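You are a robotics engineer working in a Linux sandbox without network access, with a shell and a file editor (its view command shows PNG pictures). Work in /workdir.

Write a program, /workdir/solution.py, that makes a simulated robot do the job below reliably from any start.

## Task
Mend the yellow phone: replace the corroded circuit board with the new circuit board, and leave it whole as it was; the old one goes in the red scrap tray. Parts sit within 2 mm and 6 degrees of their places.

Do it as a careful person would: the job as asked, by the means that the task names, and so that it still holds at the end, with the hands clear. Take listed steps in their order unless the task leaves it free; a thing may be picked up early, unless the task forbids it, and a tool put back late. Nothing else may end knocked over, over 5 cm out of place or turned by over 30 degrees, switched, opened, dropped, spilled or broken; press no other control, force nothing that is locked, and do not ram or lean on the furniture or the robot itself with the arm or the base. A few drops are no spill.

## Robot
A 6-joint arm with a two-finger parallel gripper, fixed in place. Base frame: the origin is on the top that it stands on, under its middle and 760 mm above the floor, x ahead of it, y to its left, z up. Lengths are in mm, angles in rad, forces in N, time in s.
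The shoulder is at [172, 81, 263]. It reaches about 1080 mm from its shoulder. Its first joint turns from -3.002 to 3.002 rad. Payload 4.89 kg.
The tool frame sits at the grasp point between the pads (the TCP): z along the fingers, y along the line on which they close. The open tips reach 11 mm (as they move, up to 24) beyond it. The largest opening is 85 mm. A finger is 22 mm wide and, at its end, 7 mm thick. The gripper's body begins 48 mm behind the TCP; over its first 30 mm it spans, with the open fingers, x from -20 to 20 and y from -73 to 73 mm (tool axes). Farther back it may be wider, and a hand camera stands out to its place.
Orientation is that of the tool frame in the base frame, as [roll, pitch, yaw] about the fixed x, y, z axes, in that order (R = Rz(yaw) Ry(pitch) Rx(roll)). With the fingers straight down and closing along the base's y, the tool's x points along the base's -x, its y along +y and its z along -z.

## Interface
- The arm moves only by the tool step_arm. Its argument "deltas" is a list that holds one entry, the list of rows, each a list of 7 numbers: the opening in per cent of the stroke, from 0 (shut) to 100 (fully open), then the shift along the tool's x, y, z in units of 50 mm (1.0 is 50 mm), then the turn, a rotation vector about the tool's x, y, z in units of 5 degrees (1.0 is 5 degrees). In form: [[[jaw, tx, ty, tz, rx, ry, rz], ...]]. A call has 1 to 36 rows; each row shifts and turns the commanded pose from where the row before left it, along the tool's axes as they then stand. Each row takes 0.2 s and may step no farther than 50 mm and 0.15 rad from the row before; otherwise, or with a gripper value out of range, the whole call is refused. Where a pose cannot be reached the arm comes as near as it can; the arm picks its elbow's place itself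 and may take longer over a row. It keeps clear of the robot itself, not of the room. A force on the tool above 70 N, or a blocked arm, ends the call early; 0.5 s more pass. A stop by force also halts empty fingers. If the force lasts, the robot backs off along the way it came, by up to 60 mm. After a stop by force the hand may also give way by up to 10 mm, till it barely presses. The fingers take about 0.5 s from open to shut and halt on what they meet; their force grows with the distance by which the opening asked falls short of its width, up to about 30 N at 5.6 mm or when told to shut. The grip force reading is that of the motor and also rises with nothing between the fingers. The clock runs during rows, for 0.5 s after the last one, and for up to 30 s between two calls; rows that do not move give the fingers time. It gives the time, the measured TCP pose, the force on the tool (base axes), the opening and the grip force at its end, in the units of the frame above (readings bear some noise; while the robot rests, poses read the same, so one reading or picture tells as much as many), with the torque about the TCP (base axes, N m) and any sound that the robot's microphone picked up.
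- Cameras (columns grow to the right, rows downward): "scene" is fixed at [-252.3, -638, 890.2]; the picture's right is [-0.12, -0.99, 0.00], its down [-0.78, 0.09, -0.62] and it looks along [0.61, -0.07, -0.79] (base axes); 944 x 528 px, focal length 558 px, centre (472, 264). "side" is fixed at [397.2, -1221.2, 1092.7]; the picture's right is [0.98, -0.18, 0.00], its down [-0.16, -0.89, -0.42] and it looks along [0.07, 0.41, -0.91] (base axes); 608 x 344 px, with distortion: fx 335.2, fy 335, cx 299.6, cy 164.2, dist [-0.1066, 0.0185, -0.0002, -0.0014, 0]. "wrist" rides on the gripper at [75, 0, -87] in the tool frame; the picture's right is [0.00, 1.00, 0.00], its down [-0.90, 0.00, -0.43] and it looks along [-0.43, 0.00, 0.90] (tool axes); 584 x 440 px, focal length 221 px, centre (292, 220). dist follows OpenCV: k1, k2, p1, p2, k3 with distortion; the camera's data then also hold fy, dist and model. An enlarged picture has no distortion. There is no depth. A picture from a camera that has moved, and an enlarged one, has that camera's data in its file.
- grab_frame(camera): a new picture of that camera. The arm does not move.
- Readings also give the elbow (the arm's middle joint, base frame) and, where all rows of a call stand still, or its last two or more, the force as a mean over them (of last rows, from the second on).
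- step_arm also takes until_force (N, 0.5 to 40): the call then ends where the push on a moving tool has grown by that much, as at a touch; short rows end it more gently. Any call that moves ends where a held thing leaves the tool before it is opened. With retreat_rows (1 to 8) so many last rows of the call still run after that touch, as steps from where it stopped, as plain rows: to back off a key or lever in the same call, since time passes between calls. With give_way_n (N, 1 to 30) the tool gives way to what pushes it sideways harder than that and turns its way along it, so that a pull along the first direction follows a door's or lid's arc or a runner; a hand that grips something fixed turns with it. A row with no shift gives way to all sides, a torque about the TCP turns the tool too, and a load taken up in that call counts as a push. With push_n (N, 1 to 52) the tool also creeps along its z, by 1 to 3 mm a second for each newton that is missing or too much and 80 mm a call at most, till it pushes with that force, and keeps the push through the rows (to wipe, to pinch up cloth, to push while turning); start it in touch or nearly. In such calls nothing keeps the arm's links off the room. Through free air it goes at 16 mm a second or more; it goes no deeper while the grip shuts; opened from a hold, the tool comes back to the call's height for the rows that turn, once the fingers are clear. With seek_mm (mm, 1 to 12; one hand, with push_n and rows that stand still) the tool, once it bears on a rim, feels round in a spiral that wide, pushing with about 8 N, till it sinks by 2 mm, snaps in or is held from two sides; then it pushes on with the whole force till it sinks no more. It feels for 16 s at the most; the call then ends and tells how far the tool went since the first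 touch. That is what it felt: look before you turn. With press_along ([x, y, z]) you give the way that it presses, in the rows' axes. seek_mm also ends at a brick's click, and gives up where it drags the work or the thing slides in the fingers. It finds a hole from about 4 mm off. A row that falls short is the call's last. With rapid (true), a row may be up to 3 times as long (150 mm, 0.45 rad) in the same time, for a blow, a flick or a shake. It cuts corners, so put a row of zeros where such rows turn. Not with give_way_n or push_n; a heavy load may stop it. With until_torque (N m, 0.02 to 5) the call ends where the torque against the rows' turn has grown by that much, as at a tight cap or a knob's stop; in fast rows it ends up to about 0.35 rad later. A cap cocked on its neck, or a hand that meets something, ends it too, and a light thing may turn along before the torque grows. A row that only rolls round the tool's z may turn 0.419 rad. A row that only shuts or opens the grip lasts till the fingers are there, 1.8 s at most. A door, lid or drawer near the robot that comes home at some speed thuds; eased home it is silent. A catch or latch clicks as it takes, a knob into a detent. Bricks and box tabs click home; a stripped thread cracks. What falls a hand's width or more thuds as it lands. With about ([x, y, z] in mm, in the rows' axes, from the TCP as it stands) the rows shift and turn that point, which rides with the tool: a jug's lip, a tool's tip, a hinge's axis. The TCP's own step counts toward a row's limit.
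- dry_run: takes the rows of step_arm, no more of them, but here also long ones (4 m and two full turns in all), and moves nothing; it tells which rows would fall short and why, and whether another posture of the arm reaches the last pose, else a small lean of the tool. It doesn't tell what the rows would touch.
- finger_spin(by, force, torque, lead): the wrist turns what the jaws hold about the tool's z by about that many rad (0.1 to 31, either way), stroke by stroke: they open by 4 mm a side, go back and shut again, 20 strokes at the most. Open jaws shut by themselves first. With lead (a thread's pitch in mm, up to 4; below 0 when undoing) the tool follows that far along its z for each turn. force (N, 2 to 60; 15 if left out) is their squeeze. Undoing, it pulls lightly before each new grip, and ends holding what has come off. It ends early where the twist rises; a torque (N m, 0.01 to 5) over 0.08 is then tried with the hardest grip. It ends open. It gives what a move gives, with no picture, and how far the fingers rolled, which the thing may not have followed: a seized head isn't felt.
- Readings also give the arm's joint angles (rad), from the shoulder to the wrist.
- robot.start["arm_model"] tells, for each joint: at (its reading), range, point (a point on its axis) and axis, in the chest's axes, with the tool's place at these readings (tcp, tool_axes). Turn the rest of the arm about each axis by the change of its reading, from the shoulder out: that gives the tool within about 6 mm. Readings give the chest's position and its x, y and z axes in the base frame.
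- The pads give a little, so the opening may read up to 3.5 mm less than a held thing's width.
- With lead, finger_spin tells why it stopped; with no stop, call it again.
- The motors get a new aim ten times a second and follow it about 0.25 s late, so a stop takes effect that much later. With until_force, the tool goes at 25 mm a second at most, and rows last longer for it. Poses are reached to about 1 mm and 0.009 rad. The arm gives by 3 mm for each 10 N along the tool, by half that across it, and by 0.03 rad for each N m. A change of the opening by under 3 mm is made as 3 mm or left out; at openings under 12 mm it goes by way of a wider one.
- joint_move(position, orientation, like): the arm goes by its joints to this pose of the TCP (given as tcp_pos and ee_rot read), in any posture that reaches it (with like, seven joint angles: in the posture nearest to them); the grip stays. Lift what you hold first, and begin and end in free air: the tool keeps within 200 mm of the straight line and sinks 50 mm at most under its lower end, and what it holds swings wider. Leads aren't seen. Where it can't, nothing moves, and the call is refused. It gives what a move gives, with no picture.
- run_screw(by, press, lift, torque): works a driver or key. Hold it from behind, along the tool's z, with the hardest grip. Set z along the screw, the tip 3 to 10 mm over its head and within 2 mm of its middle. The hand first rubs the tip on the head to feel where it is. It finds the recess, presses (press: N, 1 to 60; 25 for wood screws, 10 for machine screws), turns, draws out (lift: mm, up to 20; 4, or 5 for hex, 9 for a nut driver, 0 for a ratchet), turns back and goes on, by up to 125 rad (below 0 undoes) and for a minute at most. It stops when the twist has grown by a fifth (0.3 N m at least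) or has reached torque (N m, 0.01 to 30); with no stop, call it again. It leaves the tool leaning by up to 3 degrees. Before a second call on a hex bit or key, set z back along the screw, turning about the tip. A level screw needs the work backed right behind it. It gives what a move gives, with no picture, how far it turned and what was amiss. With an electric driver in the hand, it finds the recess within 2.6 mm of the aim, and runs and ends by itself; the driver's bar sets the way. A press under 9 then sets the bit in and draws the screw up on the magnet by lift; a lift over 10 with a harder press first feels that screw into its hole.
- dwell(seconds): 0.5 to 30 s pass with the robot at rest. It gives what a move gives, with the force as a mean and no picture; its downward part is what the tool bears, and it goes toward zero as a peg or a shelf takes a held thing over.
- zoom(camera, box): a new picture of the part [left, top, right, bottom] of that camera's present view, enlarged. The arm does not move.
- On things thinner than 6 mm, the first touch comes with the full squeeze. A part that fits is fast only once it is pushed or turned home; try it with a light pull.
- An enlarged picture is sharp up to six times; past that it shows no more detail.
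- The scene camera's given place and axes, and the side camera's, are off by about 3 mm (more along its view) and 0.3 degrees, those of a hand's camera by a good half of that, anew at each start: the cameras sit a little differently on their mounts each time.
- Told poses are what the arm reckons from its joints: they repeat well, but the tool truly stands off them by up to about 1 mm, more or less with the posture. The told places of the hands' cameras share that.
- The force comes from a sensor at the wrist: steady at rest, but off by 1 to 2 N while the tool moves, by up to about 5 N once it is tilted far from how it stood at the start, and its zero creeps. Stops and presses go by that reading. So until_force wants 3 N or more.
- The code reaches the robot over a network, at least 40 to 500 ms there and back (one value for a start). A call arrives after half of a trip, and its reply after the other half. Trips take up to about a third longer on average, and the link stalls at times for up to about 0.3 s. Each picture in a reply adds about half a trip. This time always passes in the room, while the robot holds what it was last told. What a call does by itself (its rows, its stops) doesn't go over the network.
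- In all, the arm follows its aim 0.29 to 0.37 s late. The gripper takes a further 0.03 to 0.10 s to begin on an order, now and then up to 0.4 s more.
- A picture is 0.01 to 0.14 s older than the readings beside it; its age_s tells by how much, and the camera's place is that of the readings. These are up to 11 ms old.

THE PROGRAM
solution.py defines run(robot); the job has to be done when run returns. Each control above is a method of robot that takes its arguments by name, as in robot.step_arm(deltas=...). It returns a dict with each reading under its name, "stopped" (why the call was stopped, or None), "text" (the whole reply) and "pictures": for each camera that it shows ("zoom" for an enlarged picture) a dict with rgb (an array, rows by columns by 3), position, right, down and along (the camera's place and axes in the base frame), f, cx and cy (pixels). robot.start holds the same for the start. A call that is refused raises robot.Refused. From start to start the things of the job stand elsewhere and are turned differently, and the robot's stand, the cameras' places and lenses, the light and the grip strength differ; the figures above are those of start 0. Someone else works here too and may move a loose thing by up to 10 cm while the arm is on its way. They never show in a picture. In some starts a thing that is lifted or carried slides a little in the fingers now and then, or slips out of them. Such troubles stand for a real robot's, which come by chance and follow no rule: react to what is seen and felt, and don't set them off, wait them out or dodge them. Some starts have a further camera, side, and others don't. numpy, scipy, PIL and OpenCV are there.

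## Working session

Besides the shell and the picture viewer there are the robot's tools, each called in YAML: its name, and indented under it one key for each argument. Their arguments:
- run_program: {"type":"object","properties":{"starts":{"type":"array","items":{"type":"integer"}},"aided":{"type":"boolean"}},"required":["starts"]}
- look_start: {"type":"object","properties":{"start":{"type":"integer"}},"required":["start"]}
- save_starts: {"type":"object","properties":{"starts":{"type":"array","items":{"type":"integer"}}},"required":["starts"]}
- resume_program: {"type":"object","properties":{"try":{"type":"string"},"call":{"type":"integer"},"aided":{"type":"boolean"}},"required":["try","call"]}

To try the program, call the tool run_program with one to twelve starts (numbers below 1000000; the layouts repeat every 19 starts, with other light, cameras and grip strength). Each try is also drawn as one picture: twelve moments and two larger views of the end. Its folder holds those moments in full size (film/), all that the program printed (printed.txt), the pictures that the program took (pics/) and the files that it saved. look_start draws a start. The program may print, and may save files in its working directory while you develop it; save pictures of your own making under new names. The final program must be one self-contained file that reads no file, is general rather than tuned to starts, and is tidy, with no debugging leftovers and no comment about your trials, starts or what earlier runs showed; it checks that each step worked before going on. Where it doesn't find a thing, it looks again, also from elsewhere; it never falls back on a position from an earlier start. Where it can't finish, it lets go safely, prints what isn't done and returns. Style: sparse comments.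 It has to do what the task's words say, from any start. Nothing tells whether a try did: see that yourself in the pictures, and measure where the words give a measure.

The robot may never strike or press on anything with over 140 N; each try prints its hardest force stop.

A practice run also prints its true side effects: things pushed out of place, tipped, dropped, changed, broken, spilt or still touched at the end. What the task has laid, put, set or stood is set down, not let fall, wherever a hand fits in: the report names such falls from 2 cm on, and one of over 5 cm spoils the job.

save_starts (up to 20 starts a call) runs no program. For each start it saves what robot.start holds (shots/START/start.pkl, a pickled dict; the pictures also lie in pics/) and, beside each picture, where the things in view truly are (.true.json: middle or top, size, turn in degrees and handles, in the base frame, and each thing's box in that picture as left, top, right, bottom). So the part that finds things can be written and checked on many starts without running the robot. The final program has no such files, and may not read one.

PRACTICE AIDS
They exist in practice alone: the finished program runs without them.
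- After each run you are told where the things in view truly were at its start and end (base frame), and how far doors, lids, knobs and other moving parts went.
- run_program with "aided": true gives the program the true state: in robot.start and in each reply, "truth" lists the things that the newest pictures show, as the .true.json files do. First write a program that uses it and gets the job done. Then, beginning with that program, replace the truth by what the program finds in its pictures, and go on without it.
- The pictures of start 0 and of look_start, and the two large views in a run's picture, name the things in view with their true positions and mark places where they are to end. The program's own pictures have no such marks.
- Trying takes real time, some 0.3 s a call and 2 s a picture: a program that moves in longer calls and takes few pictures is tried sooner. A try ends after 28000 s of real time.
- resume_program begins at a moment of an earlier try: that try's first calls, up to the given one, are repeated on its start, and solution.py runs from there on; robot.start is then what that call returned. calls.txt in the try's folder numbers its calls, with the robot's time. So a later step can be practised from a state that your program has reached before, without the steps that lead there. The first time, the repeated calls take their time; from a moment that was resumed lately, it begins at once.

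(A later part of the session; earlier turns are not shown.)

```bash
cd /workdir; ls; wc -l src/*; cat src/00_head.py src/10_parts.py
```

```text
dev
pics
runs
shots
solution.py
src
src_v1
src_v2
start0
   85 src/00_head.py
  100 src/10_parts.py
   58 src/15_models.py
  234 src/20_vision.py
   28 src/25_colour.py
  134 src/30_arm.py
  220 src/35_bench.py
  616 src/40_job.py
 1475 total
"""Replaces the yellow phone's corroded circuit board.

Poses are 4x4 matrices in mm. A part's frame is that of the phone while the part
is in its place: x across the phone, y toward the loudspeaker, z up from the bench.
"""
from collections import namedtuple

import cv2
import numpy as np
from scipy import fft
from scipy.spatial.transform import Rotation


class Trouble(Exception):
    pass


def pose(at=(0, 0, 0), turn=(0, 0, 0)):
    T = np.eye(4)
    T[:3, :3] = turn if np.ndim(turn) == 2 else Rotation.from_rotvec(turn).as_matrix()
    T[:3, 3] = at
    return T


def flat(x, y, z=0.0, yaw=0.0):
    return pose((x, y, z), (0, 0, yaw))


def inv(T):
    return pose(-T[:3, :3].T @ T[:3, 3], T[:3, :3].T)


def place(T, points):
    return np.asarray(points, float) @ T[:3, :3].T + T[:3, 3]


def unit(vector):
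    return vector / np.linalg.norm(vector)


def raised(T, dz):
    return flat(0, 0, dz) @ T


def rotvec(T):
    return Rotation.from_matrix(T[:3, :3]).as_rotvec()


def yaw_of(T):
    return np.arctan2(T[1, 0] - T[0, 1], T[0, 0] + T[1, 1])


def heading_of(T):
    """Direction of an axis of T that lies level, however T is tipped."""
    x, y = max((T[:2, k] for k in (1, 0, 2)), key=lambda axis: round(np.hypot(*axis), 1))
    return np.arctan2(y, x)


def level(T):
    return flat(*T[:3, 3], yaw_of(T))


def turned(T, point, turn):
    """T turned about a point and by a rotation vector, both in its own axes."""
    return T @ pose(point, turn) @ pose(-np.asarray(point))


def wrap(angle):
    return (angle + np.pi) % (2 * np.pi) - np.pi


def corners(xs, ys, zs):
    return np.array([(x, y, z) for x in xs for y in ys for z in zs], float)


def lattice(box, step):
    """Points that fill a box."""
    return corners(*(np.linspace(a, b, int(np.ceil((b - a) / step)) + 1) for a, b in zip(box.min(0), box.max(0))))


def tip_reach(opening):
    """How far the fingertips stand beyond the TCP; they swing on an arc."""
    return np.sqrt(57.5 ** 2 - (opening / 2 - 5.5) ** 2) - 33.45


# ---------------------------------------------------------------- the parts

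LIGHT, DARK = (1, 1, 1), (-1, -1, -1)
WARM, COOL = (1, 0.3, -1.3), (-1, -0.3, 1.3)
GOLD, INK, ANY = (1.2, 0.8, -0.6), (-1.3, -1, 0), (0, 0, 0)


def line(a, b):
    """Points along an edge and their normals, which point to the right of a -> b."""
    a, b = np.array(a, float), np.array(b, float)
    length = np.linalg.norm(b - a)
    along = (b - a) / length
    if length < 2.2:
        return np.zeros((0, 4))
    s = np.linspace(0.8, length - 0.8, max(2, int(length / 1.3)))
    return np.c_[a + s[:, None] * along, np.tile((along[1], -along[0]), (len(s), 1))]


def arc(x, y, r, start=0.0, sweep=2 * np.pi):
    n = int(sweep * max(r, 2.6) / 1.1)
    a = start + (np.arange(n) + 0.5) / n * sweep
    return np.c_[x + r * np.cos(a), y + r * np.sin(a), np.cos(a), np.sin(a)]


def polygon(*points):
    return np.vstack([line(a, b) for a, b in zip(points, points[1:] + points[:1])])


def rect(x, y, hx, hy, r=0.0):
    a, b = hx - r, hy - r
    edges = [line((x + hx, y - b), (x + hx, y + b)), line((x + a, y + hy), (x - a, y + hy)),
             line((x - hx, y + b), (x - hx, y - b)), line((x - a, y - hy), (x + a, y - hy))]
    if r > 2:
        edges += [arc(x + i * a, y + j * b, r, k * np.pi / 2, np.pi / 2)
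                  for k, (i, j) in enumerate(((1, 1), (-1, 1), (-1, -1), (1, -1)))]
    return np.vstack(edges)


def frame_outline(inner, ear, end):
    """Outline of a black frame: rounded at the phone's end, with two ears at the battery."""
    s = np.sign(end)
    body = rect(0, end - s * 50, 25.5, 50, 7)
    body = body[s * body[:, 1] > s * ear + 0.8]
    return np.vstack([body, line((-s * 22, inner), (s * 22, inner))])


class Part:
    """Size, grips and visible edges of a thing.

    tips: height of the fingertips in the usual grip.
    sides: y range of the straight long sides. ends: y of the ends, if the jaws span them.
    marks: (edge points, height, colour of the inside against the outside) of flat prints.
    walls: the same with the wall's foot added, for outlines.
    solids: (half width, y range, top) of the boxes that it is made of, if more than one.
    """

    def __init__(self, name, middle, half, foot, top, tips=None, sides=None, ends=None, snaps=False, colour=None,
                 symmetry=1, certain=0.62, marks=(), walls=(), solids=()):
        self.name, self.half, self.foot, self.top, self.tips = name, half, foot, top, tips
        self.width, self.size = 2 * half[0], np.hypot(*half)
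        self.sides, self.ends, self.snaps, self.colour, self.symmetry = sides, ends, snaps, colour, symmetry
        self.middle = np.array([0, middle, top], float)
        self.centre = np.array([0, middle, (foot + top) / 2])
        self.box = corners((-half[0], half[0]), (middle - half[1], middle + half[1]), (foot, top))
        self.solids = [corners((-x, x), ys, (foot, z)) for x, ys, z in solids] or [self.box]
        self.body = lattice(self.box, min(4, self.size / 4))
        self.face = self.middle + corners(*(np.linspace(-0.8, 0.8, 7) * h for h in half), (0,))
        self.looks, self.certain = [(self, np.eye(4))], certain
        groups = [(e, z, tint, z) for e, z, tint in marks] + list(walls)
        table = np.vstack([np.c_[e, np.tile((z, low, *tint), (len(e), 1))] for e, z, tint, low in groups])
        self.points = table[:, [0, 1, 4]]
        self.normals = np.c_[table[:, 2:4], np.zeros(len(table))]
        self.lows = table[:, 5]
        self.tints = table[:, 6:] / np.maximum(np.linalg.norm(table[:, 6:], axis=1, keepdims=True), 1e-9)
        self.is_mark = self.lows == self.points[:, 2]

    def around(self, T, margin):
        return place(T, self.box + np.sign(self.box - self.middle) * (margin, margin, 0))

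    def laid(self, T, height):
        """The pose nearest to T in which the part lies level at that height."""
        return flat(*place(T, self.centre)[:2], height - self.foot, yaw_of(T)) @ flat(0, -self.middle[1])

    def stances(self, heading, leaning):
        """(height of the top, tip) of ways to lie; things lean on edges that run along the phone or across it."""
        if self.size < 15:
            return [(z + self.top - self.foot, (0, 0, 0)) for z in (10, 38)]
        tips = [(0, a, 0) for a in (0.35, 0.6, 0.85)] + [(0.35, 0, 0)]
        tips = [place(flat(0, 0, 0, -heading), tip) * s for tip in tips for s in (-1, 1)]
        return [(z + self.top - self.foot, (0, 0, 0)) for z in (8, 19, 31, 43)] + [(30, tip) for tip in tips] * leaning

    def alike(self, T):
        return [turned(T, self.centre, (0, 0, 2 * np.pi * k / self.symmetry)) for k in range(self.symmetry)]

    def apart(self, A, B):
        """Shift of the middle in A's axes, and the angle, from one pose to another."""
        step = inv(A) @ B
        return place(step, self.centre) - self.centre, np.linalg.norm(rotvec(step))
```

```bash
cd /workdir; cat src/30_arm.py src/35_bench.py
```

```text
# ---------------------------------------------------------------- moving

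STROKE = 85.0
ROLL_LIMIT = 2.95
DOWN = np.array([0, 0, -1.0])


def lean_of(hand):
    return np.arccos(np.clip(-hand[2, 2], -1, 1))


def plumb(hand):
    axis = np.cross(hand[:3, 2], DOWN) / np.sinc(lean_of(hand) / np.pi)
    return pose(hand[:3, 3], pose(turn=axis)[:3, :3] @ hand[:3, :3])


class Arm:
    def __init__(self, robot):
        self.robot = robot
        self.mount = np.zeros(6)
        self.read(robot.start)
        self.aim = self.tool.copy()
        self.lens_places = [inv(self.tool) @ View(robot.start['pictures']['wrist']).told]
        self.opening = min(self.width, STROKE)
        self.heard = ''
        self.lost = False

    def read(self, reply):
        self.tool = pose(reply['tcp_pos'], Rotation.from_euler('xyz', reply['ee_rot']).as_matrix())
        self.force = np.array(reply.get('mean force', reply['wrist_force']), float)
        self.width = reply['width']
        self.roll = reply['joint angles'][-1]

    def send(self, rows, **options):
        """Runs rows of (shift in mm, turn in rad); returns why they were cut short, if they were."""
        rows = [[100 * self.opening / STROKE, *map(float, np.r_[shift / 50, turn / np.radians(5)])] for shift, turn in rows]
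        for first in range(0, len(rows), 36):
            reply = self.robot.step_arm(deltas=[rows[first:first + 36]], **options)
            self.read(reply)
            self.heard += str(reply.get('heard', ''))
            trace(reply, options); self.text = reply['text']  #dev
            if reply['stopped']:
                self.lost |= 'left the tool' in reply['stopped']
                self.aim = self.tool.copy()
                return reply['stopped']
        return None

    def move(self, *targets, step=40.0, free=False, **options):
        """Straight lines through the targets; `free` says that nothing is touched at the end."""
        rows = []
        for target in targets:
            shift, turn = (inv(self.aim) @ target)[:3, 3], self.turn_to(target)
            n = max(1, int(np.ceil(max(np.linalg.norm(shift) / step, np.linalg.norm(turn) / 0.14))))
            rows += [(Rotation.from_rotvec(-turn * i / n).apply(shift) / n, turn / n) for i in range(n)]
            self.aim = target.copy()
        stopped = self.send(rows + [(np.zeros(3), np.zeros(3))] * free, **options)
        if free and not stopped:
            drift = inv(self.aim) @ self.tool
            short = np.linalg.norm(drift[:3, 3]) > 5 or np.linalg.norm(rotvec(drift)) > 0.04
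            if short: say("SHORT", drift[:3, 3], rotvec(drift), [l[:110] for l in self.text.splitlines() if "reach" in l], loud=True)  #dev
            self.aim = self.tool.copy() if short else self.aim @ pose(0.25 * drift[:3, 3], 0.15 * rotvec(drift))
        return stopped

    def turn_to(self, target):
        return rotvec(inv(self.aim) @ target)

    def roll_at(self, target):
        """The last joint's angle at an upright tool pose, unwrapped."""
        bearing = lambda T: np.arctan2(T[1, 3], T[0, 3] - 60) - np.arcsin(min(1, 140 / np.hypot(T[1, 3], T[0, 3] - 60)))
        heading = lambda T: np.arctan2(T[1, 0], T[0, 0])
        return self.roll + wrap(bearing(target) - bearing(self.tool)) - wrap(heading(target) - heading(self.tool))

    def travel(self, target, height):
        """Up to `height` if need be, across with the hand upright, and down onto the target."""
        start, end = (raised(T, max(0, height - T[2, 3])) for T in (self.aim, target))
        way = [start] * bool(self.aim[2, 3] < height - 1) + [plumb(start)] * bool(lean_of(start) > 0.1)
        turn = wrap(self.roll_at(target)) - self.roll
        way += [plumb(start) @ flat(0, 0, 0, turn / 2)] * bool(abs(turn) > 2.4)
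        way += [plumb(end)] * bool(lean_of(end) > 0.1) + [end] + [target] * bool(target[2, 3] < height)
        return self.move(*way, free=True)

    def hold(self, rows=2):
        return self.send([(np.zeros(3), np.zeros(3))] * rows)

    def grip(self, opening):
        self.opening = float(np.clip(opening, 0, STROKE))
        return self.hold(3)

    def touch(self, target, force=4.0, step=1.0):
        """Moves straight toward the target and tells whether something stopped the tool."""
        start = self.aim[:3, 3].copy()
        way = target[:3, 3] - start
        stopped = self.move(target, step=step, until_force=force)
        if stopped and "row's line" in stopped:
            self.aim = pose(start + way * (way @ (self.tool[:3, 3] - start)) / (way @ way), target[:3, :3])
        return bool(stopped)

    def lift(self, height, **options):
        return self.move(raised(self.aim, height), **options)

    def blockers(self):
        half, tip = self.width / 2, tip_reach(self.width)
        solids = [corners((-45, 38), (-75, 75), (-62, -58))]
        for s in (-1, 1):
            pad = corners((-11.5, 11.5), (s * (half - 0.2), s * (half + 13)), (tip - 38, tip + 0.5))
            link = np.vstack([corners((-14, 14), (s * (half + 3), s * (half + 19)), (tip - 32,)),
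                              corners((-20, 20), (s * (half + 1), s * (half + 34)), (tip - 52,)),
                              corners((-20, 20), (s * (0.6 * half + 2), s * (half + 34)), (-62,))])
            solids += [pad, link]
        return [place(self.tool, solid) for solid in solids]

    def lens(self):
        mean = np.mean(self.lens_places, axis=0)
        return pose(mean[:3, 3], Rotation.from_matrix(mean[:3, :3]).as_matrix())

    def look(self, points=None, hidden=()):
        """A hand camera picture, enlarged onto the points if there are any."""
        if points is None:
            picture = self.robot.grab_frame(camera='wrist')['pictures']['wrist']
        else:
            lens = self.robot.start['pictures']['wrist']
            size = np.array(lens['rgb'].shape[1::-1])
            q = place(inv(self.tool @ self.lens()), points)
            uv = np.clip(lens['f'] * q[:, :2] / np.maximum(q[:, 2:], 5) + (lens['cx'], lens['cy']), 0, size)
            half = np.maximum(np.ptp(uv, axis=0), size / 6) / 2
            middle = np.clip((uv.min(0) + uv.max(0)) / 2, half, size - half)
            box = [int(v) for v in np.r_[middle - half, middle + half]]
            picture = self.robot.zoom(camera='wrist', box=box)['pictures']['zoom']
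        view = View(picture, self.mount, self.blockers() + list(hidden))
        self.lens_places.append(inv(self.tool) @ view.told)
        view.tool = view.told @ inv(self.lens())
        return view


# ---------------------------------------------------------------- planning

CLOTH, MAT, TRAY_FLOOR, RISER_TOP = 3.5, 8.0, 12.0, 15.0
MAT_SIZE = (500, 230)
UPRIGHT = np.array([[0, 1, 0], [1, 0, 0], [0, 0, -1.0]])
MAX_LEAN = 0.7
# Where the parts had best wait, relative to the phone.
BERTHS = {SHELL: (-105, 45), BLOCK: (-85, -55), COVER: (100, -72), BATTERY: (100, 10), SPEAKER: (100, 83)}

Grasp = namedtuple('Grasp', 'hand width opening usual')
Push = namedtuple('Push', 'hand opening shift')


def hand_points(opening):
    """Points on the underside of the fingers, the gripper's body and its camera."""
    half, tip = opening / 2, tip_reach(opening)
    profile = (0, 11.5, 9), (2.5, 12, 11.5), (6, 12, 13), (12, 12, 14), (20, 13, 16), (32, 15, 21), (52, 21, 35)
    fingers = [corners(np.linspace(-x, x, 3 if back else 9), s * (half + np.linspace(0, y, 3 if back else 4)), (tip - back,))
               for back, x, y in profile for s in (-1, 1)]
    body = [corners(xs, np.linspace(-y, y, 7), (z,)) for xs, y, z in (((-45, 38), 75, -55), ((60, 100), 45, -70))]
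    return np.vstack(fingers + body)


def top_of(box, T, x, y):
    """Height of a posed box over the points (x, y), zero beside it."""
    start, up = place(inv(T), np.stack([x, y, 0 * x], -1)), T[2, :3] + 1e-9
    a, b = (box.min(0) - start) / up, (box.max(0) - start) / up
    low, high = np.minimum(a, b).max(-1), np.maximum(a, b).min(-1)
    return np.where(low < high, high, 0)


class Bench:
    """Where everything is. Maps have cells of 1 mm in the frame in which the phone was first found."""
    HALF = (400, 250)

    def __init__(self, phone, parts):
        self.frame = phone
        self.where = {thing: phone for thing in [CHASSIS] + parts}
        self.stand, self.snags = None, []
        self.x, self.y = np.meshgrid(*(np.arange(-h, h + 1.0) for h in self.HALF))
        self.blue = np.zeros(self.x.shape, bool)
        self.mat = np.ones(self.x.shape, bool)

    def add_view(self, view):
        image, seen, _, _ = view.rectify(raised(self.frame, MAT), self.HALF, 1.0)
        self.blue |= cv2.morphologyEx((hues(image)[1] & seen).astype(np.uint8), cv2.MORPH_CLOSE, np.ones((7, 7), np.uint8)) > 0
        within, around = (cv2.boxFilter(self.blue.astype(np.float32), -1, (MAT_SIZE[0] + k, MAT_SIZE[1] + k), normalize=False,
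                                        borderType=cv2.BORDER_CONSTANT) for k in (1, 13))
        best = (2 * within - around).argmax()
        self.mat = (np.abs(self.x - self.x.flat[best]) <= MAT_SIZE[0] / 2) & (np.abs(self.y - self.y.flat[best]) <= MAT_SIZE[1] / 2)

    def strays(self, view, part):
        """Places where something of about the part's size covers the mat, though nothing is known to be there."""
        for T, box in self.solids(part):
            view.hide(place(T, box + 3 * np.sign(box - box.mean(0))))
        image, seen, _, _ = view.rectify(raised(self.frame, MAT), self.HALF, 1.0)
        odd = (seen & self.mat & self.blue & ~hues(image)[1]).astype(np.uint8)
        odd = cv2.morphologyEx(odd, cv2.MORPH_OPEN, np.ones((4, 4), np.uint8))
        _, _, stats, middles = cv2.connectedComponentsWithStats(cv2.dilate(odd, np.ones((5, 5), np.uint8)))
        return [place(self.frame, (*(middle - self.HALF), 0)) for middle, area in zip(middles[1:], stats[1:, cv2.CC_STAT_AREA])
                if 80 + 0.3 * part.size ** 2 < area < 12 * part.size ** 2]

    def settled(self, part, T):
        """What seems to lie flat on the mat does so exactly."""
        on_mat = part.laid(T, self.frame[2, 3] + MAT)
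        return on_mat if np.abs(place(T, part.box) - place(on_mat, part.box)).max() < 1.4 else T

    def on_mat(self, part, T):
        """Whether the part's middle is well inside the mat's edges."""
        return self.mat[self.cells(place(T, part.centre) + corners((-9, 9), (-9, 9), (0,)))].all()

    def in_tray(self, part, T):
        return part is OLD_BOARD and (np.abs(place(inv(self.where[TRAY]) @ T, part.box)[:, :2]) < TRAY.half).all()

    def solids(self, *without):
        fixed = [] if self.stand is None else [(self.stand, box) for box in RISERS]
        return fixed + self.snags + [(T, box) for thing, T in self.where.items() if thing not in without for box in thing.solids]

    def add_snag(self, hand, opening):
        """Keeps the fingers from going again where a grip has failed."""
        depths = tip_reach(opening) + np.array([-7, 10])
        self.snags += [(hand, corners((-6, 6), s * (opening / 2 + np.array([1, 7])), depths)) for s in (-1, 1)]

    def highest(self, without):
        return max(place(T, box)[:, 2].max() for T, box in self.solids(without))

    def cells(self, points):
        cells = np.round(place(inv(self.frame), points)[..., :2] + self.HALF).astype(int)
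        return cells[..., 1].clip(0, 2 * self.HALF[1]), cells[..., 0].clip(0, 2 * self.HALF[0])

    def relief(self, solids):
        heights = MAT * self.mat
        for T, box in solids:
            rows, cols = self.cells(place(T, box))
            window = np.s_[rows.min():rows.max() + 1, cols.min():cols.max() + 1]
            heights[window] = np.maximum(heights[window], top_of(box, inv(self.frame) @ T, self.x[window], self.y[window]))
        return heights

    def gauge(self, part, *without):
        """A function that tells how high the lowest of some points stands over what lies around the part."""
        floor = min(self.frame[2, 3] + CLOTH, place(self.where[part], part.box)[:, 2].min())
        heights = np.maximum(self.relief(self.solids(part, *without)) + self.frame[2, 3], floor)
        return lambda points: (points[..., 2] - heights[self.cells(points)]).min(-1)

    def free_spot(self, part, taken):
        """A place on the mat near the part's berth with room all round, also for the fingers."""
        solids = self.solids(part) + [(T, part.box) for T in taken]
        depth = lambda mask: cv2.distanceTransform(mask.astype(np.uint8), cv2.DIST_L2, 5)
        room = np.minimum(depth(self.relief(solids) <= MAT), depth(self.blue & self.mat) * 2.5)
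        least = lambda hx, hy: cv2.erode(room, np.ones((2 * int(hy) + 1, 2 * int(hx) + 1), np.uint8), borderValue=0)
        room = np.minimum(least(part.half[0] + 14, 12) + 6, least(*part.half))
        x, y = BERTHS.get(part, (0, 0))
        best = (np.hypot(self.x - x, self.y - y) + 0.3 * (28 - room).clip(0) ** 2).argmin()
        say('spot', part.name, self.x.flat[best], self.y.flat[best], room.flat[best])  #dev
        return self.frame @ flat(self.x.flat[best], self.y.flat[best] - part.middle[1], MAT - part.foot)


def jaw_frames(part, T):
    """Hand poses with the jaws on two opposite walls: (pose, width, points of a wall, cost)."""
    pairs = [(0, part.width, part.middle[1], corners((0,), part.sides, (part.foot, part.top)), 0)]
    if part.ends:
        middle, half = np.mean(part.ends), min(part.half[0], 18.5)
        pairs.append((1, np.ptp(part.ends), middle, corners((-half, half), (middle,), (part.foot, part.top)), 2))
    for axis, width, middle, wall, cost in pairs:
        across = T[:3, axis]
        if abs(across[2]) > 0.8:
            continue
        down = unit(DOWN + across[2] * across)
        square = np.arctan2(np.cross(down, -T[:3, 2]) @ across, down @ -T[:3, 2])
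        for pitch in {np.clip(square, -limit, limit) for limit in (MAX_LEAN, MAX_LEAN / 2, 0.06)}:
            along = Rotation.from_rotvec(pitch * across).apply(down)
            for y in (across, -across):
                hand = pose(place(T, (0, middle, part.tips)), np.column_stack([np.cross(y, along), y, along]))
                yield hand @ pose((0, 0, -tip_reach(width))), width, wall, cost + 5 * abs(square - pitch) + abs(pitch)
    # The block is small enough to be gripped at any angle, if only to get it into the open.
    for yaw in np.radians(np.arange(0, 360, 10)) if part is BLOCK else ():
        hand = flat(*place(T, part.centre), heading_of(T) + yaw) @ pose(turn=UPRIGHT)
        width = np.ptp(place(T, part.box) @ hand[:3, 1])
        yield hand @ pose((0, 0, -tip_reach(width))), width, part.box, 12 + width


def best_grasp(part, T, gauge, dislike, spare=0.0):
    """The best grip that leaves room for the fingers, or None. `dislike` rates a hand pose."""
    best, best_cost = None, 50
    least_bite = spare + (24 if part in BOARDS else 12)
    for hand, width, wall, base_cost in jaw_frames(part, T):
        length, height = np.ptp(wall, axis=0)[:2].max(), part.top - part.foot
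        slack = max(length / 2 - 8, 7)
        shifts = corners(np.linspace(-slack, slack, 13), (0,), np.arange(-6, 6.1, 0.5))
        spots = place(inv(hand) @ T, lattice(wall, min(0.8, height / 4))) - (0, 0, tip_reach(width))
        covered = (np.abs(spots[:, 0] - shifts[:, :1]) < 11) * np.clip((shifts[:, 2:] - spots[:, 2] - 1.5) / 2, 0, 1)
        bite = covered.mean(1) * length * height
        usual = (np.abs(shifts).max(1) < 0.1) & (base_cost < 0.9)
        firm = (bite >= least_bite) | (usual & (not spare))
        if not firm.any():
            continue
        shifts, bite, usual = shifts[firm], bite[firm], usual[firm]
        costs = base_cost + dislike(hand) + np.where(usual, 0, 1 + 40 / bite + np.abs(shifts) @ (0.1, 0, 0.3))
        for margin, penalty in ((9, 0), (6.5, 0.8), (4, 2.5)):
            spread = hand_points(width + margin)
            points = np.vstack([hand_points(width), spread, spread - (0, 0, 12)])
            total = np.where(gauge(place(hand, points + shifts[:, None])) > 0.4, costs + penalty, np.inf)
            k = total.argmin()
            if total[k] < best_cost:
                best, best_cost = Grasp(hand @ pose(shifts[k]), width, width + margin, usual[k] and not penalty), total[k]
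    return best


def best_push(part, T, gauge, dislike, goal):
    """The shortest straight push that brings the part to a pose which `goal` accepts, or None."""
    best, shortest = None, 240
    centre = place(T, part.centre)
    body = place(T, part.body)
    resting = min(gauge(body), 0)
    angles = heading_of(T) + np.arange(0, 6, np.pi / (4 if part is BLOCK else 2))
    for opening, aside in [(14, 0)] * (part is not BLOCK) + [(0, d) for d in (0, 5, -5, 10, -10, 17, -17)]:
        fingers = hand_points(opening)
        for way in np.c_[np.cos(angles), np.sin(angles), 0 * angles]:
            side = np.cross(way, DOWN)
            lane = body[np.abs((body - centre) @ side - aside) < opening / 2 + 8]
            if not len(lane):
                continue
            reach = (lane - centre) @ way
            tcp = centre + (reach.min() - 14) * way + aside * side
            tcp[2] = lane[reach < reach.min() + 4, 2].max() + tip_reach(opening) - 7
            hand = min((pose(tcp, np.column_stack([x, np.cross(DOWN, x), DOWN])) for x in (way, -way)), key=dislike)
            rises = [0.0]
            for distance in range(0, shortest, 4):
                shift = distance * way
                rises.append(-gauge(place(hand, fingers) + shift))
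                if max(rises) > 6 or gauge(body + shift) < resting - 1 or dislike(pose(shift) @ hand) > 50:
                    break
                if distance % 8 == 4 and goal(pose(shift) @ T):
                    grounded = rises[1] > max(rises) - 0.3
                    best, shortest = Push(raised(hand, max(rises) + (-1.5 if grounded else 0.4)), opening, shift), distance
                    break
        if best:
            return best


def landing(part, T, hold, width, gauge, dislike):
    """A hand pose that sets the held part down at T, or turned round on that spot; None if none has room."""
    options = []
    for yaw in (0, np.pi) + (np.pi / 2, -np.pi / 2) * (part.symmetry == 4):
        square = turned(T, part.centre, (0, 0, yaw)) @ inv(hold)
        if abs(square[2, 1]) > 0.15:
            square = plumb(square)
        lean = np.arctan2(-square[2, 0], -square[2, 2])
        for limit in (MAX_LEAN, 0.5, 0.3):
            tip = lean - np.clip(lean, -limit, limit)
            hand = square @ pose(turn=(0, tip, 0))
            hand = pose(place(T, part.centre) - place(hand @ hold, part.centre)) @ hand
            hand = raised(hand, T[2, 3] + part.foot - place(hand @ hold, part.box)[:, 2].min())
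            fall = max(0, -gauge(place(hand, hand_points(width))))
            if fall < 12:
                options.append((dislike(hand) + fall + 15 * min(tip ** 2, abs(tip)) + 0.3 * abs(yaw), raised(hand, fall)))
    cost, hand = min(options, key=lambda option: option[0], default=(np.inf, None))
    return hand if cost < 80 else None
```

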